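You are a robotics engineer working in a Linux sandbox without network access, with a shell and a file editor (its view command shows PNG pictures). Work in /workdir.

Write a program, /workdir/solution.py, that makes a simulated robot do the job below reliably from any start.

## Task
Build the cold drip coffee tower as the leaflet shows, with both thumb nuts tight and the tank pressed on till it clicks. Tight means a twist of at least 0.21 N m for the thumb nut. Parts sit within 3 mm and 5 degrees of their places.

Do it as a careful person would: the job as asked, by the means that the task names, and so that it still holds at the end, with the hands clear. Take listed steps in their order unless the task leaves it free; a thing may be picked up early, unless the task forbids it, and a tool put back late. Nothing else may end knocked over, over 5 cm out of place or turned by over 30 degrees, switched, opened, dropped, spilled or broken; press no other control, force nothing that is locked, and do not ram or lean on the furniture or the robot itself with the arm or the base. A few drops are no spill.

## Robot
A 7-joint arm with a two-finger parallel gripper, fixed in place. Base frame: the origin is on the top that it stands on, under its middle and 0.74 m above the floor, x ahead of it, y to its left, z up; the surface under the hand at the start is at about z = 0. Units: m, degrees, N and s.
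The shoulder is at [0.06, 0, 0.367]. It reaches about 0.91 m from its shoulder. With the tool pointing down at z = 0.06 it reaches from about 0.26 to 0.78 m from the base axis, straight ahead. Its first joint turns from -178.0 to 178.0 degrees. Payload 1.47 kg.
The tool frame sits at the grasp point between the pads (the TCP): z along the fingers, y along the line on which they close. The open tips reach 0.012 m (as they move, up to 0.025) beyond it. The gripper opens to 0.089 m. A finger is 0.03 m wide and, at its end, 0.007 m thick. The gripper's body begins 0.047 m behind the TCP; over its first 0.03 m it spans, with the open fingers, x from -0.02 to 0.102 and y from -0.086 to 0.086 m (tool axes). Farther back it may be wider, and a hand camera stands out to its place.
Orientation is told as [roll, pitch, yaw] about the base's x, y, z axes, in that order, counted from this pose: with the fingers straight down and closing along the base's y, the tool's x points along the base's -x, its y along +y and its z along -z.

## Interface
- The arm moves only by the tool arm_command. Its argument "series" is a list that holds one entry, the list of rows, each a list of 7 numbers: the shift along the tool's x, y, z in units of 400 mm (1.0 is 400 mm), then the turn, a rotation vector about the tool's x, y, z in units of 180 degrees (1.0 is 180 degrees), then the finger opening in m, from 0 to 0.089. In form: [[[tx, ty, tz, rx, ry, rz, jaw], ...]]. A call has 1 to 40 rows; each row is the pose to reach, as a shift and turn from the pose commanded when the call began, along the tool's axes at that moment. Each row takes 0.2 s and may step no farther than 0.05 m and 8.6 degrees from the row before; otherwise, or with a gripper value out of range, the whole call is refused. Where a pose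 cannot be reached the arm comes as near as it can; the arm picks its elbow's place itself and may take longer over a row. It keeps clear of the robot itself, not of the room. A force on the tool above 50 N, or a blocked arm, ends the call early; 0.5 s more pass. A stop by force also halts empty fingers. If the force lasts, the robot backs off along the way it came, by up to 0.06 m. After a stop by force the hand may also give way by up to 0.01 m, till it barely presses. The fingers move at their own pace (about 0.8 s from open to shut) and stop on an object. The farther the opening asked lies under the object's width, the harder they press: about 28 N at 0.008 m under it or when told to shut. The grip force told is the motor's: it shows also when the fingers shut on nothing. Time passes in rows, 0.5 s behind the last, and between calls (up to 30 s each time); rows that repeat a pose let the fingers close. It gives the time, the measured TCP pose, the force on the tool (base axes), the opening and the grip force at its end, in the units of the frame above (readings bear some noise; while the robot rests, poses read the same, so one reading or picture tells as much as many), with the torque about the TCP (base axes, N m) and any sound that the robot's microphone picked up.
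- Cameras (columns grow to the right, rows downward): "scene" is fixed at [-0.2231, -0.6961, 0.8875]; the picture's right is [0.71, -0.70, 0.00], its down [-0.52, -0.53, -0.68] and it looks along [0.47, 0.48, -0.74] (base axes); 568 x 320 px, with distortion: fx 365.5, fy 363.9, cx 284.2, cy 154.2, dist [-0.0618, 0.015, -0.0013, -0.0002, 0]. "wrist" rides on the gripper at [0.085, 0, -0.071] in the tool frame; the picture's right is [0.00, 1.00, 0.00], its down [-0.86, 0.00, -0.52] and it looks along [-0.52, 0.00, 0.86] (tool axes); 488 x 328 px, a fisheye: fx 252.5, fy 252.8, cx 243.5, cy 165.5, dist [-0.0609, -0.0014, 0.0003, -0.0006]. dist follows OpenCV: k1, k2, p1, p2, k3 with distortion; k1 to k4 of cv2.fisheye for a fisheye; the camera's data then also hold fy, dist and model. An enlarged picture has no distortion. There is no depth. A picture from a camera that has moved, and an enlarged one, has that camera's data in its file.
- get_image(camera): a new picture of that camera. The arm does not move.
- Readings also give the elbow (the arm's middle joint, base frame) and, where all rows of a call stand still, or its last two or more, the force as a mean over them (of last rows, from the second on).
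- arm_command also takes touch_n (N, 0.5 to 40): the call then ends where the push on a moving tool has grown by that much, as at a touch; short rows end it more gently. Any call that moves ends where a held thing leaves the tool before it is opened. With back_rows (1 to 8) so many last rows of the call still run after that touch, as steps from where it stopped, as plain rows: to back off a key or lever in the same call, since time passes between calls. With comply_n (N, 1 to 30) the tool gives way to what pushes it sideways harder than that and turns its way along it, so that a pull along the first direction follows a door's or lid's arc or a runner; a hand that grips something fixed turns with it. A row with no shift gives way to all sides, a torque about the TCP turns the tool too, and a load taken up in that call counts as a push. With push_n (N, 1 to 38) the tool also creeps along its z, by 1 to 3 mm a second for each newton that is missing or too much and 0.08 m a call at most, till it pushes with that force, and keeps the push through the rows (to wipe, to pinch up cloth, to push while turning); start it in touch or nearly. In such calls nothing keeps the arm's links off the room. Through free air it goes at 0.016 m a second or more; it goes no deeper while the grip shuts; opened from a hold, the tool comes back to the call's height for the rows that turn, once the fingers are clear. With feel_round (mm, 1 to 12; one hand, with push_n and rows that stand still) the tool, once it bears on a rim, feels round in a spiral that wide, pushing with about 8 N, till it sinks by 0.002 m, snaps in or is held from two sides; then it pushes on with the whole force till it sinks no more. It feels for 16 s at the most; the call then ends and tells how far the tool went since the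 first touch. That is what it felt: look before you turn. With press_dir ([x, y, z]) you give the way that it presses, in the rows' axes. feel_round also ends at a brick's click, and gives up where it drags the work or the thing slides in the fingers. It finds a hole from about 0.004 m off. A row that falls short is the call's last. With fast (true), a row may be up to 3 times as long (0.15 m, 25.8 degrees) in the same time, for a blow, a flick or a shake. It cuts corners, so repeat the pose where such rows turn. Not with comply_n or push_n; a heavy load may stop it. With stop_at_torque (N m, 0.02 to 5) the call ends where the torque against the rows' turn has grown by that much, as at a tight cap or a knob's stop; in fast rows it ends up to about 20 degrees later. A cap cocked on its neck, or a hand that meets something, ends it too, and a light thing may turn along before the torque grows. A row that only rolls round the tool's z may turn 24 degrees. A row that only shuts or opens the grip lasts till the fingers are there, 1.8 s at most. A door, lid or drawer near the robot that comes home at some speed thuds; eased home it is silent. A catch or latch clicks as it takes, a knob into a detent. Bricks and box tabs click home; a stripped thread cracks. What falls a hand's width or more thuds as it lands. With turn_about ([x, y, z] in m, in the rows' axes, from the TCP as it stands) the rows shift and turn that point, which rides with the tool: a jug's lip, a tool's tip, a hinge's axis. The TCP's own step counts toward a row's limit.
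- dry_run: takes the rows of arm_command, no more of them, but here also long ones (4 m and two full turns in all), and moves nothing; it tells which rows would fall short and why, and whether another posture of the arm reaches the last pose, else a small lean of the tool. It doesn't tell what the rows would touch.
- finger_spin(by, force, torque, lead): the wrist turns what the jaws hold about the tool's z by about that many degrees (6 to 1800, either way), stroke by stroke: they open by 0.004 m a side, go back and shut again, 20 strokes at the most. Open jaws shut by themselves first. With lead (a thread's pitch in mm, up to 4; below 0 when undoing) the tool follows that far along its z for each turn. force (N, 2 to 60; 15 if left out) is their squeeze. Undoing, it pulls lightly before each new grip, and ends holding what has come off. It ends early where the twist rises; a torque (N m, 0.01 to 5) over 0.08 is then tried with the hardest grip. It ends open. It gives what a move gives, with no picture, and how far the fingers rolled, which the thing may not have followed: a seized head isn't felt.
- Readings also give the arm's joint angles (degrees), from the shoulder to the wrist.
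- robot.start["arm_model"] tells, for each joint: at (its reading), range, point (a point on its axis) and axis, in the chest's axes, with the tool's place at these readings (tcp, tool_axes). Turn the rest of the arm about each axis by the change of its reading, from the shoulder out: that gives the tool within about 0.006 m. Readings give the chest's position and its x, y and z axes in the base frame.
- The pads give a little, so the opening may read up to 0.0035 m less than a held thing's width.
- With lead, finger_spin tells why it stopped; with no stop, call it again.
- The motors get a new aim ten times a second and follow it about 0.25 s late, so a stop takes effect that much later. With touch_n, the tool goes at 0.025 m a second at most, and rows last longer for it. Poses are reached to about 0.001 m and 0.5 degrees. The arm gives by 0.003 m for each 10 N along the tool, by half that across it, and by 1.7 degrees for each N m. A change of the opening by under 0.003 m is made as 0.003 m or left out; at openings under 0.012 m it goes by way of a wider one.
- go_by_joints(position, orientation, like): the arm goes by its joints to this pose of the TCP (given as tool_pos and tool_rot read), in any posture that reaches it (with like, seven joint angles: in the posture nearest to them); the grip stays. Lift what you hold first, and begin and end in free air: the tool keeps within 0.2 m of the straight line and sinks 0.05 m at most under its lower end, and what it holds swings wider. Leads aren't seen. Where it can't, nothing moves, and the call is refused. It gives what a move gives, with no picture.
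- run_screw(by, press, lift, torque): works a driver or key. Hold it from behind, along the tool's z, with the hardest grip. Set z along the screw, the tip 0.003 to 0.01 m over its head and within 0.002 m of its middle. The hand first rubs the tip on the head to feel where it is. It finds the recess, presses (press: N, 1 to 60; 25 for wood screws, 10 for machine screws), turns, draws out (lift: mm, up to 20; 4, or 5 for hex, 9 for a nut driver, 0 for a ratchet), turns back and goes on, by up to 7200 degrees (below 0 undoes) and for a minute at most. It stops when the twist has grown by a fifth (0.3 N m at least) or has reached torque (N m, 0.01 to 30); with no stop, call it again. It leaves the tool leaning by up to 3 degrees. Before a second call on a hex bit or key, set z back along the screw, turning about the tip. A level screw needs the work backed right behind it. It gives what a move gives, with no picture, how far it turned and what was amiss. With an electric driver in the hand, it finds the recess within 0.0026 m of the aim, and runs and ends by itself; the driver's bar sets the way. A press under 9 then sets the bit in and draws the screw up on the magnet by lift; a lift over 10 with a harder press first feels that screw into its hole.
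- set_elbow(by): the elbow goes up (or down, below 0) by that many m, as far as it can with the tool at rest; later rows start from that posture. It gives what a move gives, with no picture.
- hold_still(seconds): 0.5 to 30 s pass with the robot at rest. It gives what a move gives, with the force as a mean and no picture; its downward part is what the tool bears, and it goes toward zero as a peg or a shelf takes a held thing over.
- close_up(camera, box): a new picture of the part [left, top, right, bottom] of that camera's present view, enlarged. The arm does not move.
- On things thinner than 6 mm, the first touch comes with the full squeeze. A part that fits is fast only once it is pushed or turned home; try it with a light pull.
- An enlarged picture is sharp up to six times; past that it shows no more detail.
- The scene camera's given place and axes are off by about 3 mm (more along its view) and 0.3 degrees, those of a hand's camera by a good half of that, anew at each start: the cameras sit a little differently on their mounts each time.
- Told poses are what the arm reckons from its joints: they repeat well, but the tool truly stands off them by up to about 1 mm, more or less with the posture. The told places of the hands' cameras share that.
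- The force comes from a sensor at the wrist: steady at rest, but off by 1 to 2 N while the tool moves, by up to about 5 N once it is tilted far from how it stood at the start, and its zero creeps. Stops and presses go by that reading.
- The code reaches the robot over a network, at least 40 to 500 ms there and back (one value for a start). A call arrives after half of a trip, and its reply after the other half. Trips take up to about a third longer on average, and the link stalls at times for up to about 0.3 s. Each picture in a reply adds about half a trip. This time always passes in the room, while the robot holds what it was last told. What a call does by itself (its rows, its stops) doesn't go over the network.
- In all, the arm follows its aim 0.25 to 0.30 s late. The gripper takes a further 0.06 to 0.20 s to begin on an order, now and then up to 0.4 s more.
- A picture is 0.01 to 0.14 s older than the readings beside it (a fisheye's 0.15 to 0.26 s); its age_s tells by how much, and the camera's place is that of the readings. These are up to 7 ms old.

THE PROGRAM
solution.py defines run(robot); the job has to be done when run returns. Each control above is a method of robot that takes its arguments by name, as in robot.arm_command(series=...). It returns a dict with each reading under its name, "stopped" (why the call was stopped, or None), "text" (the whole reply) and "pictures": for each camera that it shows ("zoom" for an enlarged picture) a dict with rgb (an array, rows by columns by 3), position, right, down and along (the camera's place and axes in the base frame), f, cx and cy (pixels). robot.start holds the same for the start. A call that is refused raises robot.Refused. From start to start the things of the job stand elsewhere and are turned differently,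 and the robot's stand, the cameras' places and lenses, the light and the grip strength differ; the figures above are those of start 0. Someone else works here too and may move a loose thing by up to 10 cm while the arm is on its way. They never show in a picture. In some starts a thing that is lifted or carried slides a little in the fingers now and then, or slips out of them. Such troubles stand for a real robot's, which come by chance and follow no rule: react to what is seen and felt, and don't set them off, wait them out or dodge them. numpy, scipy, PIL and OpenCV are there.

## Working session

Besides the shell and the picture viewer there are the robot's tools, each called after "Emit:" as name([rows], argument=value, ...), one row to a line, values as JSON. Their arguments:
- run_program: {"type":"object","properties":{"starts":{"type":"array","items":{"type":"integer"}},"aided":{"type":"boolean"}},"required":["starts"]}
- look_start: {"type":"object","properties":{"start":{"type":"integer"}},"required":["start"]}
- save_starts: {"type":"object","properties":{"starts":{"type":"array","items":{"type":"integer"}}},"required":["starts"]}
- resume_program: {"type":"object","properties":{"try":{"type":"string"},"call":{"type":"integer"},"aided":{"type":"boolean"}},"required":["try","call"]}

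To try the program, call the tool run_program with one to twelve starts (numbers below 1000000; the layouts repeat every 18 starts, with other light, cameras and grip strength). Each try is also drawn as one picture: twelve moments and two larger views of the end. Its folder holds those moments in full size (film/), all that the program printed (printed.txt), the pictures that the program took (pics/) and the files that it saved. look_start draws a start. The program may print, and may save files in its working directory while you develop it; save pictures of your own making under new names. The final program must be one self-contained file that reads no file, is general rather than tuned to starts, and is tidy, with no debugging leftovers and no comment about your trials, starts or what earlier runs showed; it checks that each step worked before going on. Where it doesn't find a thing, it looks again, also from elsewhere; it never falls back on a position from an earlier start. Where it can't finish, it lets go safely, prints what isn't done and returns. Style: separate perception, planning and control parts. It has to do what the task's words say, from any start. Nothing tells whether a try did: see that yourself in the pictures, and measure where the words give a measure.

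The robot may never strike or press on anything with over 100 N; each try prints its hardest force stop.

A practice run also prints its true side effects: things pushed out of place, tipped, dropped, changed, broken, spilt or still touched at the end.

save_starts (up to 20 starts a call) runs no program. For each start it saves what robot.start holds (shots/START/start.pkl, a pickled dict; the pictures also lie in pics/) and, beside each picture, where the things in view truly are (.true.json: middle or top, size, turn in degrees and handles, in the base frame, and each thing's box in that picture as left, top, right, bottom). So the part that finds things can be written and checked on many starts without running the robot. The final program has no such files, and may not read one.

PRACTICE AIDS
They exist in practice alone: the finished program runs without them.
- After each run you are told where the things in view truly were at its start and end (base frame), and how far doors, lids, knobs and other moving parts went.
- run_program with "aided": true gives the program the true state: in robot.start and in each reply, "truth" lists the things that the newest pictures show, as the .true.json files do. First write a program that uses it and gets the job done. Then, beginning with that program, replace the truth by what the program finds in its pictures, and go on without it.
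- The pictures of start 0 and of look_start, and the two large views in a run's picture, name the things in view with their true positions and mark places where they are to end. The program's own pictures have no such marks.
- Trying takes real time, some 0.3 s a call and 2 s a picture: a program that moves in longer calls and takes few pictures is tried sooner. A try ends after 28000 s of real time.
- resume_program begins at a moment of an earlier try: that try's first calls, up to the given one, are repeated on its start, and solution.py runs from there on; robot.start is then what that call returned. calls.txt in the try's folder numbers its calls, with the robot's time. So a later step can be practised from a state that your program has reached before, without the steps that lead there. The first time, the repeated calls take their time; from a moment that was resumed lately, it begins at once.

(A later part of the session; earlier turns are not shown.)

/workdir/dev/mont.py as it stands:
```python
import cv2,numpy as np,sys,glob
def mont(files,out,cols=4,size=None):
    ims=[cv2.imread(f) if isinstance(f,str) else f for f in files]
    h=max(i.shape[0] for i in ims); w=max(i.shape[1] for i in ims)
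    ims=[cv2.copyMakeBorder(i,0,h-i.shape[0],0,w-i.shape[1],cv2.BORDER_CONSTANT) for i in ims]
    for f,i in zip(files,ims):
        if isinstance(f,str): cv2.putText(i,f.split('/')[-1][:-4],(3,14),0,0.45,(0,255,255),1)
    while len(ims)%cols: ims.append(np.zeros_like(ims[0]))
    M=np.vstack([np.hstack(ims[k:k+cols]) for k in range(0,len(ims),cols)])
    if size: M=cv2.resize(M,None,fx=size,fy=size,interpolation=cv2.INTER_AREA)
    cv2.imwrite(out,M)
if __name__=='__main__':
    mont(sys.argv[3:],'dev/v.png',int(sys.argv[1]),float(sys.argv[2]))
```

```bash
cd /workdir; cat src/75_scout.py src/90_build.py src/70_arm.py
```

```text
# ======================================================================================
# Control: looking about
# ======================================================================================

class Scout:
    """Takes the camera about with an empty hand, and enters what it finds into the world."""

    def __init__(self, arm, camera, planner):
        self.arm, self.camera, self.planner, self.world = arm, camera, planner, planner.world
        self.sides, self.vain_searches = itertools.cycle((70, -70, 0, 135, -135)), 0

    def visit(self, joints):
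        """Goes to that posture, and tells whether it got there."""
        if joints is None:
            return False
        try:
            self.arm.set_jaw(OPEN)
            self.arm.travel(joints, hand_points(OPEN)[::3])
        except Trouble:
            return False
        return True

    def _pictures(self, postures):
        postures = sorted((joints for joints in postures if joints is not None), key=lambda q: q[0] + q[2])
        return [self.camera.whole() for joints in postures if self.visit(joints)]

    def _survey(self, spin):
        """Pictures of the whole table."""
        depth, width, _ = self.world.table.half
        spots = [apply(self.world.table.at, (u * depth, v * width, 0.02))
                 for u in (-0.45, 0.4) for v in (-0.72, -0.36, 0, 0.36, 0.72)]
        outward = [(spot - SHOULDER) * (1, 1, 0) for spot in spots]
        spots = [spot - out + unit(out) * np.clip(np.linalg.norm(out), 0.2, 0.72) for spot, out in zip(spots, outward)]
        return self._pictures(self.planner.vantage(spot, 0.45, spin) for spot in spots)

    def _finder(self, views, ruled_out=()):
        return Finder(self.world, views, self.world.table.at[:3, 3], 1.0, ruled_out)

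    def _find_leaflet(self, views):
        for foot in self._finder(views).guess([LEAFLET_FOOT]):
            facing = pose(axes=turn(Z, 180 * (foot.at[:3, 1] @ self.world.table.at[:3, 0] < 0)))
            leaflet = fit(Thing(LEAFLET, foot.at @ facing), views, (0.01, 0.01, 0.0005, 0.2, 0.2, 3), (0.025, 0.01, 0.005))[0]
            self.world.fixtures = leaflet.solids + [s.moved(leaflet.at) for s in LEAFLET_PROP]

    def _calibrate(self):
        """Looks at the base from four sides, which shows how the camera sits on the hand."""
        base, looks = self.world.base, []
        yaws = [bearing(base.at[:3, 0]) + 45 + 90 * k for k in range(4)]
        for yaw in sorted(yaws, key=lambda yaw: wrap(180 + bearing(base.middle - SHOULDER) - yaw)):
            if self.visit(self.planner.posture(pose(base.at[:3, 3] + Z * 0.31, tool_axes(yaw)), hand_points(OPEN)[::3])):
                views = [self.camera.zoom(apply(base.at, (x, 0, ROD_TOP)), 0.02) for x in (-ROD_X, ROD_X)]
                views += [self.camera.zoom(apply(base.at, Z * PLATE_TOP), 0.06), self.camera.whole()]
                looks.append([view for view in views if view is not None])
        if len(looks) < 2:
            raise Trouble("the base cannot be looked at from enough sides")
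        self.camera.error, self.world.base = calibrate(base, looks)

    def explore(self):
        """Finds the leaflet, the base, the boards and the parts."""
        self.arm.rise(0.36)
        views = []
        for spin in (0, 90, -90):
            views += self._survey(spin)
            self.camera.learn_tint(views)
            self._find_leaflet(views)
            self.world.base = next(iter(self._finder(views).guess([BASE])), None)
            if self.world.fixtures and self.world.base:
                break
        else:
            raise Trouble("the base or the leaflet is not to be seen")
        self.world.unknown = 0.09
        self._calibrate()
        views = [view.mount(self.camera.error) for view in views]
        self.world.boards = self._finder(views).guess([PEG_BOARD, RACK])
        self._sift(views, self.world.table.at[:3, 3], 1.0)
        self._search_table(lambda missing: missing)
        self._turn_peg_board()

    def _turn_peg_board(self):
        """The pegs are on the side where the long sleeves stand."""
        for board in self.world.boards:
            sides = [apply(inverse(board.at), thing.middle)[1] for thing in self.world.loose_of(LONG_SLEEVE)]
            if board.kind is PEG_BOARD and sum(sides) < 0:
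                board.at = board.at @ pose(axes=turn(Z, 180))

    def _inspect(self, guesses, spin):
        """Looks closely at each guess, and enters the parts that are truly there."""
        def screens(guess):
            return STAND + self.world.standing() + [s for other in guesses if other is not guess for s in other.solids]

        def peak(guess):
            return guess.middle + Z * 0.002

        unbuilt, lenience = list(dict.fromkeys(PARTS[len(self.world.built):])), min(0.2 * self.vain_searches, 0.5)
        waiting = sorted(guesses, key=lambda guess: bearing(guess.middle - SHOULDER))
        while waiting:
            first = waiting.pop(0)
            joints = self.planner.vantage(peak(first), 0.36, spin, screens(first))
            if not self.visit(joints if joints is not None else self.planner.vantage(peak(first), 0.42, spin)):
                continue
            others = [guess for guess in waiting if self.camera.shows_well(guess, screens(guess))]
            for guess in [first] + others:
                view = self.camera.zoom(guess.skin(0.02), 0.03)
                if view is not None:
                    self.world.admit(Finder(self.world, [view], guess.middle, 0.035).identify(unbuilt, guess, lenience))
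            waiting = [guess for guess in waiting if guess not in others]

    def _sift(self, views, around, radius, spin=0):
        """Inspects the spots where the views suggest a missing part, the likeliest first."""
        ruled_out = []
        for suggest in (Finder.guess, Finder.guess, partial(Finder.guess, toppled=True), Finder.long_shots, Finder.oddments):
            if not self.world.missing() or not views:
                break
            guesses = suggest(Finder(self.world, views, around, radius, ruled_out), self.world.missing())
            self._inspect(guesses, spin)
            ruled_out += [guess.middle for guess in guesses]

    def _search_table(self, wanted):
        """Surveys the table from other sides as long as wanted(missing kinds) holds."""
        for _ in range(2):
            if wanted(self.world.missing()):
                spin = next(self.sides)
                self._sift(self._survey(spin), self.world.table.at[:3, 3], 1.0, spin)

    def search(self, kind, around):
        """Takes stock again round a point where a part went astray; if it is not there, on the whole table.

        Each search in vain makes the next one more lenient."""
        around = around * (1, 1, 0)
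        self.world.loose = [t for t in self.world.loose if np.linalg.norm((t.middle - around)[:2]) > 0.12]
        views = self._pictures(self.planner.vantage(around, 0.42, spin) for spin in (0, 90, -90))
        self._sift(views, around, 0.25)
        self._search_table(lambda missing: kind in missing)
        self.vain_searches = 0 if self.world.loose_of(kind) else self.vain_searches + 1

    def views_round(self, thing):
        """Enlarged pictures of a part on the tower, from two sides."""
        top = apply(thing.at, Z * (thing.kind.height + 0.002))
        screens = [s for s in self.world.standing() if s.distance(top) > 0.005]
        return [self.camera.zoom(thing.skin(0.01), 0.02) for spin in (-45, 45)
                if self.visit(self.planner.vantage(top, 0.48, spin, screens))]

    def find_tower(self):
        """Finds the base again after it has been shifted."""
        base, unknown = self.world.base, self.world.unknown
        self.world.unknown = World.unknown
        views = self._pictures(self.planner.vantage(base.at[:3, 3], 0.52, spin) for spin in (0, 90, -90))
        self.world.unknown = unknown
        for guess in Finder(replace(self.world, base=None, built=[]), views, base.at[:3, 3], 0.2).guess([BASE]):
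            guess.at = guess.at @ pose(axes=turn(Z, 180 * (guess.at[:3, 0] @ base.at[:3, 0] < 0)))
            self.world.move_tower(fit(guess, views, SHIFTED, (0.008, 0.003))[0].at)


# ======================================================================================
# Control: the job
# ======================================================================================

class Builder:
    """Carries out the leaflet's steps, and gets over what goes wrong in them."""

    def __init__(self, robot):
        pictures = robot.start["pictures"]
        self.world = World(find_table([View(pictures["scene"]), View(pictures["wrist"], robot.start["opening"])]))
        self.planner = Planner(Kinematics(robot.start), self.world)
        self.arm = Arm(robot, self.planner)
        self.camera = Camera(robot, self.arm)
        self.scout = Scout(self.arm, self.camera, self.planner)
        self.hand = Hand(self.arm, self.camera, self.planner)
        self.fitter = Fitter(self.hand)

    def _finish(self, step, seat, level):
        """Fastens a part that the open fingers stand round, level over its seat, and leaves it."""
        if step.kind is NUT:
            seat = self.fitter.tighten(seat, level)
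        if not self.fitter.leave(step, seat):
            raise Astray(f"the {step.kind.name} is not on its seat", seat[:3, 3])

    def _attempt(self, step):
        """Makes the next move toward the step's end."""
        if not self.world.loose_of(step.kind):
            self.scout.search(step.kind, self.world.base.middle)
        if not self.world.loose_of(step.kind):
            raise Trouble(f"the {step.kind.name} is not to be found")
        parts = self.world.loose_of(step.kind)
        try:
            move = self.planner.move(parts, step.seat(self.world.mate(step)))
        except Trouble as trouble:
            raise Astray(trouble, parts[0].middle) from None
        if move.drag is not None:
            self.hand.drag(move)
            return self.scout.search(move.thing.kind, move.thing.middle + move.drag)
        self.hand.take(move)
        if move.spot is not None:
            self.hand.set_down(move.spot)
            if move.spot[2, 3] > 0.001:
                self.scout.search(move.thing.kind, move.spot[:3, 3])
        elif self.hand.sits_badly():
            raise Trouble(f"the {step.kind.name} has slid in the fingers")
        else:
            self._finish(step, self.fitter.build_in(step), step.proud)

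    def _look_at_seat(self, step):
        """Looks from two sides for a part that was lost over its seat, and tells whether it is there.

        One that sits right is entered as built; a nut on its rod is tightened; one that sits badly is entered as loose."""
        seat = step.seat(self.world.mate(step))
        part = Thing(step.kind, shifted(seat, Z * step.proud / 2))
        views = self.scout.views_round(part)
        if step.kind not in (NUT, TANK) and self.fitter.sits_right(step, seat, views):
            return True
        seen, _ = local_fit(part, views, LOOSENED if step.x else TIPPED, self.world.standing())
        if seen is not None and step.kind is NUT:
            self.fitter.reach_nut(seen)
            self._finish(step, seat, (seen.at - seat)[2, 3])
        elif seen is not None:
            self.world.loose.append(seen)
        return seen is not None

    def _recover(self, step, trouble):
        """Gets the hand free and the world right again."""
        around = getattr(trouble, "around", None)
        self.arm.rest()
        if self.hand.hold is not None and not self.hand.holds():
            around = self.hand.let_go(self.hand.hold.width + 0.01).middle
        self.hand.empty()
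        seat = step.seat(self.world.mate(step))
        over_seat = around is not None and np.linalg.norm((around - seat[:3, 3])[:2]) < 0.05
        if isinstance(trouble, TowerShifted) or over_seat:
            self.scout.find_tower()
        if around is not None and not (over_seat and self._look_at_seat(step)):
            self.scout.search(step.kind, around)

    def do(self, step):
        done, troubles = len(self.world.built) + 1, []
        for _ in range(24):
            try:
                if troubles:
                    self._recover(step, troubles.pop())
                if len(self.world.built) < done:
                    self._attempt(step)
            except Trouble as trouble:
                print(f"Trying again: {trouble}.")
                troubles.append(trouble)
            if len(self.world.built) == done:
                return
            if self.scout.vain_searches > 6:
                break
        raise Trouble(f"the {step.kind.name} could not be built in")


def run(robot):
    builder = None
    try:
        builder = Builder(robot)
        builder.scout.explore()
        for step in STEPS:
            builder.do(step)
        print("The tower is built.")
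    except (Trouble, robot.Refused) as trouble:
        left = STEPS[len(builder.world.built) if builder else 0:]
        print(f"Stopped: {trouble}. Not built in: {', '.join(step.kind.name for step in left)}.")
    if builder:
        with suppress(Trouble, robot.Refused):
            builder.hand.empty()


# ======================================================================================
# Control: the arm
# ======================================================================================

class Arm:
    """Moves the tool in the base frame and keeps the newest readings."""

    def __init__(self, robot, planner):
        self.robot, self.planner = robot, planner
        self.jaw, self.clicks, self.trail = OPEN, 0, []
        self._read(robot.start)

    def _read(self, reply):
        """Takes in a reply, and tells why its call was stopped, if it was."""
        self.text, self.stopped, self.resting = reply["text"], reply["stopped"], False
        self.at = self.aim = pose(reply["tool_pos"], tool_axes(*reply["tool_rot"][::-1]))
        self.joints, self.opening = np.array(reply["joint angles"]), reply["opening"]
        self.force, self.moment = np.array(reply.get("mean force", reply["contact_force"])), np.array(reply["moment"])
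        self.clicks += any(line.startswith("heard") and ("snap" in line or "click" in line)
                           for line in self.text.splitlines())
        return self.stopped

    def _aimed_at(self, aim):
        """Takes aim as the pose last commanded, unless the reply speaks against that."""
        off, askew = gap(aim, self.at)
        if off < 0.0022 and askew < 1.5 and "measured one" not in self.text:
            self.aim = aim

    def _row(self, target):
        step = inverse(self.aim) @ target
        spin = Rotation.from_matrix(step[:3, :3]).as_rotvec(degrees=True)
        return [float(v) for v in (*step[:3, 3] / 0.4, *spin / 180, self.jaw)]

    def line(self, target, step=0.04, **how):
        """Goes straight to target in rows of that length, and tells why it stopped short, if it did."""
        start, (length, angle) = self.aim, gap(self.aim, target)
        count = int(np.clip(np.ceil(max(length / step, angle / 7)), 1, 40))
        rows = [self._row(between(start, target, (k + 1) / count)) for k in range(count)]
        if self._read(self.robot.arm_command(series=[rows], **how)):
            way = target[:3, 3] - start[:3, 3]
            target = between(start, target, np.clip((self.at - start)[:3, 3] @ way / (way @ way + 1e-9), 0, 1))
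        self._aimed_at(target)
        return self.stopped

    def go(self, target, **how):
        """Goes straight to target, where nothing should be in the way."""
        if self.line(target, **how) or self.aim is not target and self.line(target, **how):
            raise Trouble(f"the arm was stopped: {self.stopped}")

    def rise(self, level):
        """Goes straight up to level, as far as it can."""
        target = shifted(self.aim, Z * (level - self.aim[2, 3]))
        if level > self.aim[2, 3] and not self.line(target) and self.aim is not target:
            self.line(target)

    def _by_joints(self, joints):
        target = self.planner.kinematics.forward(joints)
        angles = Rotation.from_matrix(target[:3, :3] @ TOOL_DOWN).as_euler("xyz", degrees=True)
        try:
            reply = self.robot.go_by_joints(position=target[:3, 3].tolist(), orientation=angles.tolist(), like=joints.tolist())
        except self.robot.Refused:
            if gap(self.aim, target)[0] > 0.3:
                raise Trouble("the arm finds no way") from None
            return self.go(target)
        if self._read(reply):
            raise Trouble(f"the arm was stopped: {self.stopped}")
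        self._aimed_at(target)

    def travel(self, goal, points):
        """Goes by joints to the posture goal; points are the hand and its load, in the tool's frame."""
        for stop in self.planner.route(self.joints, goal, points, self.trail):
            start = self.joints
            self.trail = [start] + self.trail[:3]
            count = int(np.ceil(np.abs((stop - start) * (1, 1.2, 1, 1, 0.7, 0.7, 0.3)).max() / 65))
            for k in range(count):
                self._by_joints(start + (stop - start) * (k + 1) / count)

    def rest(self):
        """Lets the arm come to rest."""
        if not self.resting:
            aim = self.aim
            self._read(self.robot.hold_still(seconds=0.5))
            self.aim, self.resting = aim, True

    def set_jaw(self, opening):
        opening = float(np.clip(opening, 0, OPEN))
        if opening != self.jaw:
            self.jaw = opening
            self.line(self.aim)

    def push_down(self, force):
        """Pushes straight down with that force for a while."""
        down = (self.aim[:3, :3].T @ -Z).tolist()
        self._read(self.robot.arm_command(series=[[self._row(self.aim)] * 10], push_n=force, press_dir=down))

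    def spin(self, degrees, torque, lead):
        """Turns what lies between the jaws like a nut, and tells whether the twist rose to the torque."""
        self._read(self.robot.finger_spin(by=degrees, force=15, torque=torque, lead=lead))
        return "rose to the torque" in self.text
```

View /workdir/runs/035_start191/pics/000_wrist.png

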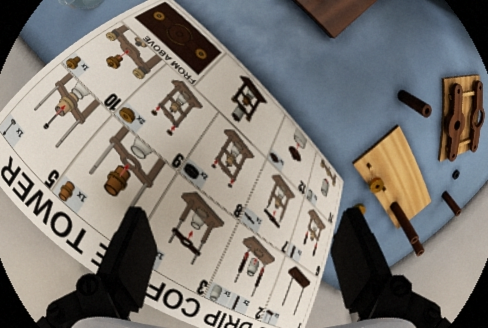

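```bash
cd /workdir; cat src/50_plan.py; cat dev/cam0.py | head -40
```

```text
# ======================================================================================
# Planning: postures, ways and grasps
# ======================================================================================

TOWER_TOP, SPOT_TOP = ROD_TOP + 0.03, 0.12


def clearance(points, solids, radii=0.0, enough=0.06):
    """The least distance from the points (or balls) to the solids, counted up to enough."""
    middle = (points.min(0) + points.max(0)) / 2
    spread = np.linalg.norm(points - middle, axis=1).max() + np.max(radii)
    near = [s for s in solids if s.distance(middle) < spread + enough]
    return min([enough] + [(s.distance(points) - radii).min() for s in near])


def along(poses, step):
    """Poses at most step apart on the straight legs between the given ones."""
    yield poses[0]
    for A, B in zip(poses, poses[1:]):
        count = max(1, int(np.ceil(gap(A, B)[0] / step)))
        for k in range(count):
            yield between(A, B, (k + 1) / count)


def load_points(kind, hold):
    """Points on the hand and on the part that it holds, in the tool's frame."""
    return np.vstack([hand_points(hold.width)[::3], Thing(kind, inverse(hold.tool)).skin(0.008)])


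@dataclass
class Way:
    """Straight legs from a pose in free air, reached with joints, down to where the hand has a part at pose at."""
    joints: np.ndarray
    poses: list
    at: np.ndarray
    jaw: float
    room: float


@dataclass
class Move:
    """How thing is taken. If it cannot go straight to its seat, it is set down on a spot, or only drawn along by drag."""
    thing: Thing
    hold: Hold
    pick: Way
    spot: np.ndarray = None
    drag: np.ndarray = None


class Planner:
    ARM_ROOM, TRAVEL_ROOM, HAND_ROOM, AMPLE_ROOM, OWN_ROOM = 0.022, 0.028, 0.0025, 0.008, 0.009

    def __init__(self, kinematics, world):
        self.kinematics, self.world, self.chance = kinematics, world, np.random.default_rng(0)
        self.failed_grasps = []

    def arm_margin(self, joints, solids, own_room=ARM_ROOM):
        """How much more room the arm's links have than they need."""
        if not self.kinematics.allows(joints):
            return -1.0
        centres, radii = self.kinematics.balls(joints)
        folded = np.linalg.norm(centres[:2, None] - centres[10:], axis=2) - radii[:2, None] - radii[10:] + 0.018
        own = min(clearance(centres, POLE, radii), clearance(centres[10:], STAND, radii[10:]), folded.min())
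        return min(clearance(centres, solids + [self.world.table], radii) - self.ARM_ROOM, own - own_room)

    def hand_margin(self, tool, points, solids):
        return clearance(apply(tool, points), solids + STAND + POLE + [self.world.table]) - self.TRAVEL_ROOM

    def posture(self, target, points):
        """Joint angles that put the tool at target in free air, or None."""
        solids = self.world.shunned()
        if self.hand_margin(target, points, solids) < 0:
            return None
        return next((q for q in self.kinematics.postures(target) if self.arm_margin(q, solids) > 0.003), None)

    def vantage(self, point, level, spin=0, screens=()):
        """Joint angles at which the camera, level high, looks at point past the screens; None if there are none.

        The hand's turn is near spin, counted from the camera standing outward."""
        pitches = (15, 0, 30, -12, 42)
        turns = sorted(range(-135, 136, 45), key=lambda other: abs(other - spin))
        for spin, pitch in sorted(itertools.product(turns, pitches),
                                  key=lambda pair: turns.index(pair[0]) + 1.5 * pitches.index(pair[1])):
            axes = tool_axes(bearing(point - SHOULDER) + 180 + spin, pitch)
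            sight = axes @ CAMERA[:3, 2]
            eye = point + sight * (level - point[2]) / sight[2]
            if not hidden(point, eye, screens):
                joints = self.posture(pose(eye - axes @ CAMERA[:3, 3], axes), hand_points(OPEN)[::3])
                if joints is not None and -42 < joints[1] and abs(joints[2]) < 50:
                    return joints
        return None

    def can_shift(self, joints, target, points):
        """Whether the tool can go a short way straight to target."""
        joints, solids = self.kinematics.solve(target, joints), self.world.solids()
        return self.arm_margin(joints, solids, 0.012) > 0 and self.hand_margin(target, points, solids) > -0.018

    def follow(self, poses, solids):
        """Joint angles at the first pose from which the arm can follow the straight legs without swinging round, or None."""
        for start in self.kinematics.postures(poses[0]):
            joints = start
            for k, stop in enumerate(along(poses, 0.02)):
                before, joints = joints, self.kinematics.solve(stop, joints)
                if self.arm_margin(joints, solids, 0.012 if k else 0.025) < 0 or np.abs(joints - before).max() > 25:
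                    break
            else:
                return start
        return None

    def _rises(self, joints):
        """The same posture, and postures higher up and nearer to the middle of the reach."""
        yield joints
        tool = self.kinematics.forward(joints)
        outward = (tool[:3, 3] - SHOULDER) * (1, 1, 0)
        inward = unit(outward) * np.clip(np.linalg.norm(outward), 0.33, 0.55) - outward
        for level, share in ((0.22, 0), (0.32, 0), (0.42, 0), (0.42, 1), (0.52, 1)):
            if level > tool[2, 3] + 0.03:
                raised = self.kinematics.solve(shifted(tool, Z * (level - tool[2, 3]) + share * inward), joints)
                if raised is not None:
                    yield raised
        if abs(joints[2]) > 20:
            yield np.array([joints[0], 0, joints[2], 102, 0, 78, joints[6]])
        for spread in (0, -25, 25):
            yield np.array([joints[0] + joints[2] + spread, 0, 0, 102, 0, 78, joints[6]])

    def _chain(self, stops, points, leeway):
        """The shortest chain of stops from the first to the last that leaves enough room; None if there is none."""
        solids, last = self.world.shunned(), len(stops) - 1

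        def margins(joints):
            return leeway + np.array([self.arm_margin(joints, solids),
                                      self.hand_margin(self.kinematics.forward(joints), points, solids)])

        first_lack, last_lack = (np.maximum(0.002 - margins(end), 0) for end in (stops[0], stops[last]))
        free = {k for k in range(1, last) if margins(stops[k]).min() > 0} | {last}

        def passable(a, b):
            count = int(np.ceil(np.abs((stops[b] - stops[a]) * (1, 1, 1, 1, 0.5, 0.5, 0.3)).max() / 2.5)) + 1
            for share in sorted(np.linspace(0, 1, count + 1)[1:], key=lambda s: abs(s - 0.5)):
                excused = np.maximum(first_lack * (a == 0) * (1 - share ** 2),
                                     last_lack * (b == last) * (1 - (1 - share) ** 2))
                if (margins(stops[a] + share * (stops[b] - stops[a])) + excused).min() < 0:
                    return False
            return True

        queue, reached = [(0.0, [0])], set()
        while queue:
            cost, path = heapq.heappop(queue)
            if path[-1] in reached or len(path) > 1 and not passable(*path[-2:]):
                continue
            if path[-1] == last:
                return [stops[k] for k in path[1:]]
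            reached.add(path[-1])
            for k in free - reached:
                heapq.heappush(queue, (cost + 40 + np.abs(stops[k] - stops[path[-1]])[:6].max(), path + [k]))
        return None

    def route(self, start, goal, points, trail=()):
        """Postures to pass on the way from start to goal; the joints move evenly from each to the next.

        The trail holds postures that the arm has come through."""
        stops = [*self._rises(start), *trail, *list(self._rises(goal))[::-1]]
        for leeway, count in (((0, 0), 0), ((0.005, 0.012), 0), ((0.005, 0.012), 100), ((0.008, 0.012), 250)):
            detours = [stops[k] + self.chance.normal(size=7) * self.chance.uniform(4, 20)
                       for k in self.chance.integers(len(stops), size=count)]
            chain = self._chain(stops[:1] + detours + stops[1:], points, np.array(leeway))
            if chain:
                return chain
        raise Trouble("there is no free way for the arm")

    def way(self, thing, at, hold, rises):
        """The way down to a hand that takes or leaves thing at the pose at; None if it is barred.

        Rises are the way's corners as seen from its end."""
        tool, part = at @ hold.tool, Thing(thing.kind, at)
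        poses = [shifted(tool, rise) for rise in rises[::-1]] + [tool]
        lowest = apply(tool, hand_points(hold.width))[:, 2].min()
        others = [s for s in self.world.solids(without=thing) + self.world.board_solids() if s.top > lowest - 0.0003]
        if lowest < 0.0005 or any(np.all(np.less(gap(tool, failed), (0.008, 35))) for failed in self.failed_grasps):
            return None
        for spare in (0.018, 0.012, 0.007):
            jaw = round(min(OPEN, hold.width + spare), 3)
            points = np.vstack([hand_points(jaw), finger_points(hold.width)])
            if clearance(apply(tool, points), STAND + POLE) < self.OWN_ROOM:
                continue
            room = min(clearance(apply(T, points), others) for T in along([shifted(tool, rises[0]), tool], 0.03))
            if room > self.AMPLE_ROOM or room > self.HAND_ROOM and spare < 0.01:
                break
        else:
            return None
        if clearance(apply(tool, palm_points()), part.solids) < 0.004:
            return None
        load = part.skin(0.006)
        for T in along(poses, 0.03):
            hand = apply(T, hand_points(jaw))
            if (clearance(hand, others) < self.HAND_ROOM or clearance(hand, STAND + POLE) < self.OWN_ROOM
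                    or clearance(load + T[:3, 3] - tool[:3, 3], STAND) < 0.003):
                return None
        joints = self.follow(poses, others)
        return None if joints is None else Way(joints, poses, at, jaw, room)

    def _best(self, ways, enough=4):
        """The roomiest of the first few ways that are not barred."""
        found = []
        for way in ways:
            if way is not None:
                found.append(way)
                if way.room > 2 * self.AMPLE_ROOM or len(found) == enough:
                    break
        return max(found, key=lambda way: way.room, default=None)

    def _turns(self, thing, hold):
        """The poses of the part that look alike; those come first that put the hand's camera outward."""
        step = 15 if thing.kind.round else 180
        alike = [thing.at]
        if thing.kind.reversible:
            alike.append(thing.at @ pose(Z * thing.kind.height, turn(X, 180)))
        options = []
        for at in alike:
            at = Thing(thing.kind, at).levelled().at
            options += [at @ pose(axes=turn(Z, spin)) for spin in range(0, 360, step)]
        outward = unit((thing.middle - SHOULDER) * (1, 1, 0))
        tools = [(at, at @ hold.tool) for at in options]
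        tools = [(at, tool) for at, tool in tools if tool[2, 2] < -0.15 and abs(tool[2, 1]) < 0.55]
        return [at for at, tool in sorted(tools, key=lambda pair: -pair[1][:3, 0] @ outward)]

    def pick(self, thing, hold):
        outward = unit((thing.middle - SHOULDER) * (1, 1, 0))
        rolled = 0.05 < abs(hold.tool[2, 1]) < 0.9
        outs = (0.03, 0.08) if rolled or STAND[0].distance(thing.middle) < 0.16 else (0,)
        ends = [[Z * 0.04 + 0.03 * outward * rolled, Z * 0.12 + out * outward] for out in outs]
        if self.world.in_tower(thing):
            ends = [[Z * 0.04, Z * max(0.07, TOWER_TOP - thing.skin(0.02)[:, 2].min())]]
        return self._best(self.way(thing, at, hold, [Z * 0.018, *end]) for at in self._turns(thing, hold) for end in ends)

    def place(self, thing, goal, hold, top):
        """The way down to goal; at its start the part's foot hangs at the level top at least."""
        rise = max(0.05, top - goal[2, 3])
        return self._best(self.way(thing, at, hold, [Z * rise]) for at in self._turns(Thing(thing.kind, goal), hold))

    def free_spots(self, thing, tilt):
        """Poses at that tilt on the table, with room round them and in easy reach; roomy ones near thing come first."""
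        world = self.world
        spots = ground_grid((-0.6, -0.7), (0.7, 0.7), 0.04).reshape(-1, 3).astype(float)
        others = world.solids(without=thing) + world.board_solids() + STAND
        room = np.min([s.distance(spots + Z * s.at[2, 3].clip(0, 0.08)) - 0.03 * (s.top > 0.15) for s in others], axis=0)
        room -= max(thing.kind.radius, thing.kind.height / 2 * bool(tilt))
        inside = (np.abs(apply(inverse(world.table.at), spots)[:, :2]) < np.array(world.table.half[:2]) - 0.08).all(1)
        reach = np.linalg.norm((spots - SHOULDER)[:, :2], axis=1)
        cost = np.linalg.norm(spots - thing.middle, axis=1) * 0.05 - np.minimum(room, 0.09)
        good = inside & (reach > 0.3) & (reach < 0.6) & (room > 0.025)
        return [pose(spot, turn(Z, bearing(spot - SHOULDER) + spin)) @ thing.kind.resting(tilt)
                for spot in spots[good][np.argsort(cost[good])][:10] for spin in ((0, 180, 90, -90) if tilt else (90,))]

    def _drop(self, kind, hold, tilt):
        """How far over the table a part has to be let go at that tilt, for the hand to stay clear of the table."""
        poses = self._turns(Thing(kind, kind.resting(tilt)), hold)[:None if tilt else 1]
        return max(0.0, 0.001 - max((apply(at @ hold.tool, hand_points(hold.width))[:, 2].min() for at in poses), default=-1))

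    def spot_for(self, thing, hold, later=(), tilt=0):
        """A free spot where thing can be let go with hold, and be taken again with one of the later holds."""
        drop = self._drop(thing.kind, hold, tilt)
        for spot in self.free_spots(thing, tilt):
            if self.place(thing, shifted(spot, Z * drop), hold, SPOT_TOP):
                at, thing.at = thing.at, spot
                good = not later or any(self.pick(thing, other) for other in later)
                thing.at = at
                if good:
                    return shifted(spot, Z * drop)
        return None

    def _turning_holds(self, thing, tilt):
        """The holds with which thing could be let go at that tilt without falling far, the best first."""
        kind, half_turn = thing.kind, min(45, abs(min(thing.tilt, 110) - tilt) / 2)
        leans = sorted((0, 15, -15, 30, -30, 45, -45, 58, -58), key=lambda lean: abs(abs(lean) - half_turn))
        drops = {hold: self._drop(kind, hold.shut, tilt) for hold in (*kind.fitting, *thing.fetching_holds(leans))}
        most = 0.025 if tilt or kind.height < 2.3 * kind.radius else 0.004
        return sorted((hold for hold in drops if drops[hold] < most), key=lambda hold: drops[hold] // 0.004)

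    def _aside(self, thing, later=()):
        """A move that stands thing up on a free spot, or failing that, leaves it where that is easier."""
        kind, stages = thing.kind, thing.kind.stages(thing.tilt)
        for count, tilt in enumerate(stages):
            if tilt:
                lying = Thing(kind, kind.resting(tilt))
                later = [hold for better in stages[:count] if tilt in kind.stances
                         for hold in self._turning_holds(lying, better)]
            for hold in self._turning_holds(thing, tilt):
                pick = self.pick(thing, hold)
                spot = pick and self.spot_for(thing, hold.shut, later, tilt)
                if spot is not None:
                    return Move(thing, hold, pick, spot)
        return None

    def _ways_out(self, thing):
        """Shifts over the table that bring thing toward open ground in easy reach, the best first."""
        def cramped(shift):
            reach = np.linalg.norm((thing.middle + shift)[:2])
            return 0.4 * abs(reach - np.clip(reach, 0.33, 0.7))

        points = thing.skin(0.005)
        others = [s for s in self.world.solids(without=thing) + self.world.board_solids() + STAND
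                  if s.top > points[:, 2].min() + 0.003]
        now, gains = clearance(points, others), {}
        for yaw in bearing(thing.at[:3, 2]) + np.arange(0, 360, 7.5):
            rooms = (clearance(points + heading(yaw) * 0.02 * k, others) for k in range(1, 11))
            rooms = list(itertools.takewhile(lambda room: room > min(now, 0) - 0.004, rooms))
            gains[yaw] = max((room - now + cramped(0) - cramped(heading(yaw) * 0.02 * min(k, 2)) - 0.0007 * (k - 1)
                              for k, room in enumerate(rooms, 1)), default=0)
        return [heading(yaw) * length for yaw in sorted(gains, key=gains.get, reverse=True)[:5] if gains[yaw] > 0
                for length in ((0.07, 0.035) if thing.kind.round else (0.035,))]

    def _drag(self, thing):
        """A move in which the shut fingers are set on thing, and draw it out of a tight place."""
        points = thing.skin(0.004)
        ridge = points[points[:, 2] > points[:, 2].max() - 0.0005]
        lengthwise = ridge @ thing.at[:3, 2 if thing.kind.round else 0]
        middle, ends = ridge.mean(0), ridge[[lengthwise.argmin(), lengthwise.argmax()]]
        peaks = [middle, *(0.15 * middle + 0.85 * ends)]
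        for drag, lean, peak, spin in itertools.product(self._ways_out(thing), (0, -20, 20, -40, 40), peaks, (0, 180, 90, -90)):
            axes = tool_axes(bearing(drag) + spin, lean)
            ahead = axes.T @ unit(drag)
            tip = (-0.0155 * np.sign(lean) if lean else 0.01 * ahead[0], 0.004 * ahead[1], finger_reach(0.0))
            hold = Hold(0.0, inverse(thing.at) @ pose(peak + Z * 0.001 - axes @ tip, axes))
            away = -axes[:, 2]
            pick = self.way(thing, thing.at, hold, [away * 0.018, away * 0.04, away * 0.04 + Z * 0.08])
            if pick and self.way(thing, shifted(thing.at, drag), hold, [Z * 0.12]):
                return Move(thing, hold, pick, drag=drag)
        return None

    def move(self, things, seat):
        """The next move that brings one of the things to seat: straight, by way of a free spot, or by clearing the way."""
        kind = things[0].kind
        holds = []
        for hold in kind.fitting:
            if self.place(things[0], seat, hold.shut, TOWER_TOP):
                holds.append(hold)
                for thing in things:
                    pick = self.pick(thing, hold)
                    if pick:
                        return Move(thing, hold, pick)
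        if not holds:
            raise Trouble(f"the hand cannot bring the {kind.name} to its place")
        neighbours = sorted(set(self.world.loose) - set(things), key=lambda t: np.linalg.norm(t.middle - things[0].middle))
        moves = itertools.chain((self._aside(thing, holds) for thing in things),
                                (self._aside(t) for t in neighbours if np.linalg.norm(t.middle - things[0].middle) < 0.13),
                                map(self._drag, things))
        move = next(filter(None, moves), None)
        if move is None:
            self.failed_grasps.clear()
            raise Trouble(f"the hand cannot get at the {kind.name}")
        return move
import numpy as np, cv2, pickle
def project(c,X):
    X=np.asarray(X,float)-c['position']; x=X@c['right']; y=X@c['down']; z=X@c['along']
    d=c.get('dist'); m=c.get('model')
    if m=='fisheye':
        r=np.hypot(x,y)+1e-12; t=np.arctan2(r,z); t2=t*t; s=t*(1+t2*(d[0]+t2*(d[1]+t2*(d[2]+t2*d[3]))))/r; a=x*s; b=y*s
    else:
        z=np.maximum(z,1e-6); a=x/z; b=y/z
        if d is not None:
            r2=np.minimum(a*a+b*b,4); k=1+r2*(d[0]+r2*(d[1]+r2*d[4])); a,b=a*k+2*d[2]*a*b+d[3]*(r2+2*a*a), b*k+d[2]*(r2+2*b*b)+2*d[3]*a*b
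    return np.stack([c['cx']+c['f']*a,c['cy']+c.get('fy',c['f'])*b],-1)
def plane_view(c,o,eu,ev,ur,vr,S,grid=None):
    U,V=np.meshgrid(np.arange(ur[0],ur[1],1/S),np.arange(vr[0],vr[1],1/S))
    uv=project(c,np.array(o)+U[...,None]*np.array(eu)+V[...,None]*np.array(ev)).astype('f4')
    im=cv2.remap(c['rgb'][...,::-1].copy(),uv[...,0],uv[...,1],cv2.INTER_CUBIC)
    if grid:
        for t in np.arange(np.ceil(ur[0]/grid)*grid,ur[1]-1/S,grid):
            x=int(round((t-ur[0])*S)); im[::4,x]=(0,0,255) if abs(t)>1e-6 else (0,255,0); cv2.putText(im,'%d'%round(t*1000),(x-12,im.shape[0]-4),0,0.35,(0,255,255),1)
        for t in np.arange(np.ceil(vr[0]/grid)*grid,vr[1]-1/S,grid):
            y=int(round((t-vr[0])*S)); im[y,::4]=(0,0,255) if abs(t)>1e-6 else (0,255,0); cv2.putText(im,'%d'%round(t*1000),(0,y),0,0.35,(0,255,255),1)
    return im
def start(i): return pickle.load(open(f'/workdir/shots/{i}/start.pkl','rb'))
def loadpic(path):
    import json
    c=json.load(open(path+'.json'))
    for k in ('position','right','down','along'): c[k]=np.array(c[k])
    c['rgb']=cv2.imread(path+'.png')[...,::-1].copy(); return c
```

```bash
cd /workdir; cat > /tmp/tc.py <<'E'
exec(open('/workdir/dev/env.py').read())
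import json
rows=[]
seen=set()
for d in sorted(glob.glob('/workdir/runs/*_start*'))+sorted(glob.glob('/workdir/shots/*')):
    n=int(d.split('start')[-1].split('/')[-1])
    f=d+'/pics/000_scene.png'
    if n in seen or not os.path.exists(f): continue
    seen.add(n)
    out=[n]
    for cam in ('scene','wrist'):
        rgb=cv2.imread(d+f'/pics/000_{cam}.png')[...,::-1]
        L=np.log(cv2.blur(rgb,(3,3)).astype(np.float32)+4)
        ok=(rgb[...,2]>50)&(rgb.max(2)<250)
        rg=(L[...,0]-L[...,1])[ok]; gb=(L[...,1]-L[...,2])[ok]
        b=-(rg+gb)
        m=b>np.percentile(b,92)-0.06
        out+= [np.median(rg[m]),np.median(gb[m]),np.median(rgb[...,2][ok][m]),np.median(b[b<np.percentile(b,92)-0.2]) if (b<np.percentile(b,92)-0.2).any() else 0]
    rows.append(out)
R=np.array(rows); print(len(R))
for c,name in ((1,'scene'),(5,'wrist')):
    print(name); o=np.argsort(-(R[:,c]+R[:,c+1]))
    print(R[o[:8]][:,[0,c,c+1,c+2,c+3]]); print(R[o[-4:]][:,[0,c,c+1,c+2,c+3]])
    print('rg',np.percentile(R[:,c],[0,5,50,95,100]),'gb',np.percentile(R[:,c+1],[0,5,50,95,100]),'lvl',np.percentile(R[:,c+2],[0,5,50,95,100]))
E
export OMP_NUM_THREADS=1 OPENBLAS_NUM_THREADS=1; python3 /tmp/tc.py
```

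```text
139
scene
[[191.       0.0063  -0.0681 139.      -0.3331]
 [163.      -0.0723  -0.1013 133.      -0.2153]
 [136.      -0.1044  -0.1125 132.      -0.1586]
 [ 66.      -0.1119  -0.1125 136.      -0.1741]
 [115.      -0.1062  -0.1191 126.      -0.1542]
 [ 72.      -0.142   -0.0884 129.      -0.168 ]
 [ 79.      -0.1116  -0.1272 133.      -0.1632]
 [177.      -0.1266  -0.1128 147.      -0.1559]]
[[  4.      -0.2451  -0.2669  98.       0.036 ]
 [141.      -0.2447  -0.2814 158.       0.0898]
 [109.      -0.293   -0.2406 153.       0.0953]
 [188.      -0.2901  -0.2801 169.       0.1368]]
rg [-0.293  -0.2455 -0.1823 -0.1212  0.0063] gb [-0.2814 -0.2502 -0.1856 -0.1128 -0.0681] lvl [ 94.  110.8 144.  167.2 217. ]
wrist
[[     1.         -0.1241     -0.0741    124.         -0.1722]
 [    89.         -0.1021     -0.1154    147.         -0.1631]
 [   122.         -0.1259     -0.1062    122.         -0.1484]
 [    79.         -0.1123     -0.1286    137.         -0.1294]
 [900002.         -0.1011     -0.1456    151.         -0.0953]
 [   101.         -0.1312     -0.1222    118.         -0.1153]
 [900014.         -0.1406     -0.1129    129.         -0.1221]
 [   151.         -0.1158     -0.1414    129.         -0.1256]]
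[[   173.         -0.269      -0.235     172.          0.0882]
 [   141.         -0.2592     -0.2571    158.          0.0861]
 [   109.         -0.2705     -0.2532    128.          0.0669]
 [900011.         -0.2803     -0.2505    150.          0.0926]]
rg [-0.2803 -0.2426 -0.1807 -0.1296 -0.1011] gb [-0.2624 -0.2497 -0.1823 -0.1255 -0.0741] lvl [ 95.  119.9 143.  168.1 195. ]
```

```bash
cd /workdir; cat runs/035_start187/printed.txt; tail -70 runs/035_start187/calls.txt | cut -c1-200; ls runs/035_start187 runs/035_start187/film; ls runs/035_start187/pics | tail -30
```

```text
Trying again: the carafe is not where it was.
Trying again: the arm was stopped: the held thing left the tool; the commanded pose is now the measured one.
Trying again: the stem filter is not where it was.
Trying again: the stem filter is not where it was.
Trying again: the stem filter is not where it was.
Trying again: the stem filter is not where it was.
Trying again: there is no free way for the arm.
Trying again: there is no free way for the arm.
Trying again: there is no free way for the arm.
Trying again: there is no free way for the arm.
Trying again: there is no free way for the arm.
Trying again: there is no free way for the arm.
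Trying again: there is no free way for the arm.
Trying again: there is no free way for the arm.
Trying again: there is no free way for the arm.
Trying again: there is no free way for the arm.
Trying again: there is no free way for the arm.
Trying again: there is no free way for the arm.
Trying again: there is no free way for the arm.
Trying again: there is no free way for the arm.
Trying again: there is no free way for the arm.
Trying again: there is no free way for the arm.
Stopped: the stem filter could not be built in. Not built in: stem filter, short sleeve, short sleeve, small-hole shelf, collar, collar, thumb nut, thumb nut, drip valve, tank, lid.
1241 2343.8 s hold_still
1242 2343.8 s get_image
1243 2346.7 s go_by_joints
1244 2347.8 s hold_still
1245 2347.9 s get_image
1246 2354.7 s go_by_joints
1247 2356.6 s go_by_joints
1248 2357.7 s hold_still
1249 2357.8 s get_image
1250 2359.6 s go_by_joints
1251 2360.7 s hold_still
1252 2360.8 s get_image
1253 2363.2 s go_by_joints
1254 2364.3 s hold_still
1255 2364.4 s get_image
1256 2366.7 s go_by_joints
1257 2367.8 s hold_still
1258 2367.9 s get_image
1259 2370.2 s go_by_joints
1260 2371.3 s hold_still
1261 2371.4 s get_image
1262 2373.2 s go_by_joints
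1263 2374.4 s hold_still
1264 2374.4 s get_image
1265 2376.0 s go_by_joints
1266 2377.1 s hold_still
1267 2377.2 s get_image
1268 2380.3 s go_by_joints
1269 2381.3 s hold_still
1270 2381.4 s get_image
1271 2383.6 s go_by_joints
1272 2384.7 s hold_still
1273 2384.8 s get_image
1274 2386.8 s go_by_joints
1275 2388.4 s go_by_joints
1276 2389.5 s hold_still
1277 2389.6 s get_image
1278 2397.7 s go_by_joints
1279 2399.2 s go_by_joints
1280 2400.3 s hold_still
1281 2400.4 s close_up
1282 2404.0 s arm_command
1283 2407.4 s go_by_joints
1284 2408.7 s hold_still
1285 2408.7 s close_up
1286 2412.8 s arm_command
1287 2415.1 s arm_command
1288 2416.2 s hold_still
1289 2416.3 s close_up
1290 2418.7 s arm_command
1291 2420.1 s arm_command
1292 2421.2 s hold_still
1293 2421.3 s close_up
1294 2422.5 s arm_command
1295 2423.3 s arm_command
1296 2424.6 s arm_command
1297 2425.7 s hold_still
1298 2425.8 s close_up
1299 2429.8 s go_by_joints
1300 2433.2 s arm_command
1301 2434.0 s arm_command
1302 2435.1 s hold_still
1303 2435.2 s close_up
1304 2436.5 s arm_command
1305 2437.5 s arm_command
1306 2443.8 s arm_command
1307 2445.5 s arm_command
1308 2446.7 s arm_command
1309 2448.3 s arm_command
1310 2463.8 s hold_still
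runs/035_start187:
calls.txt
film
film.png
pics
printed.txt
solution.py

runs/035_start187/film:
00_0s.png
01_51s.png
02_121s.png
03_195s.png
04_320s.png
05_564s.png
06_885s.png
07_1104s.png
08_1369s.png
09_1699s.png
10_2095s.png
11_2464s.png
951_wrist.json
951_wrist.png
954_zoom.json
954_zoom.png
958_wrist.json
958_wrist.png
961_wrist.json
961_wrist.png
964_wrist.json
964_wrist.png
967_wrist.json
967_wrist.png
970_wrist.json
970_wrist.png
973_wrist.json
973_wrist.png
976_wrist.json
976_wrist.png
979_wrist.json
979_wrist.png
982_wrist.json
982_wrist.png
986_wrist.json
986_wrist.png
991_zoom.json
991_zoom.png
995_zoom.json
995_zoom.png
998_zoom.json
998_zoom.png
```

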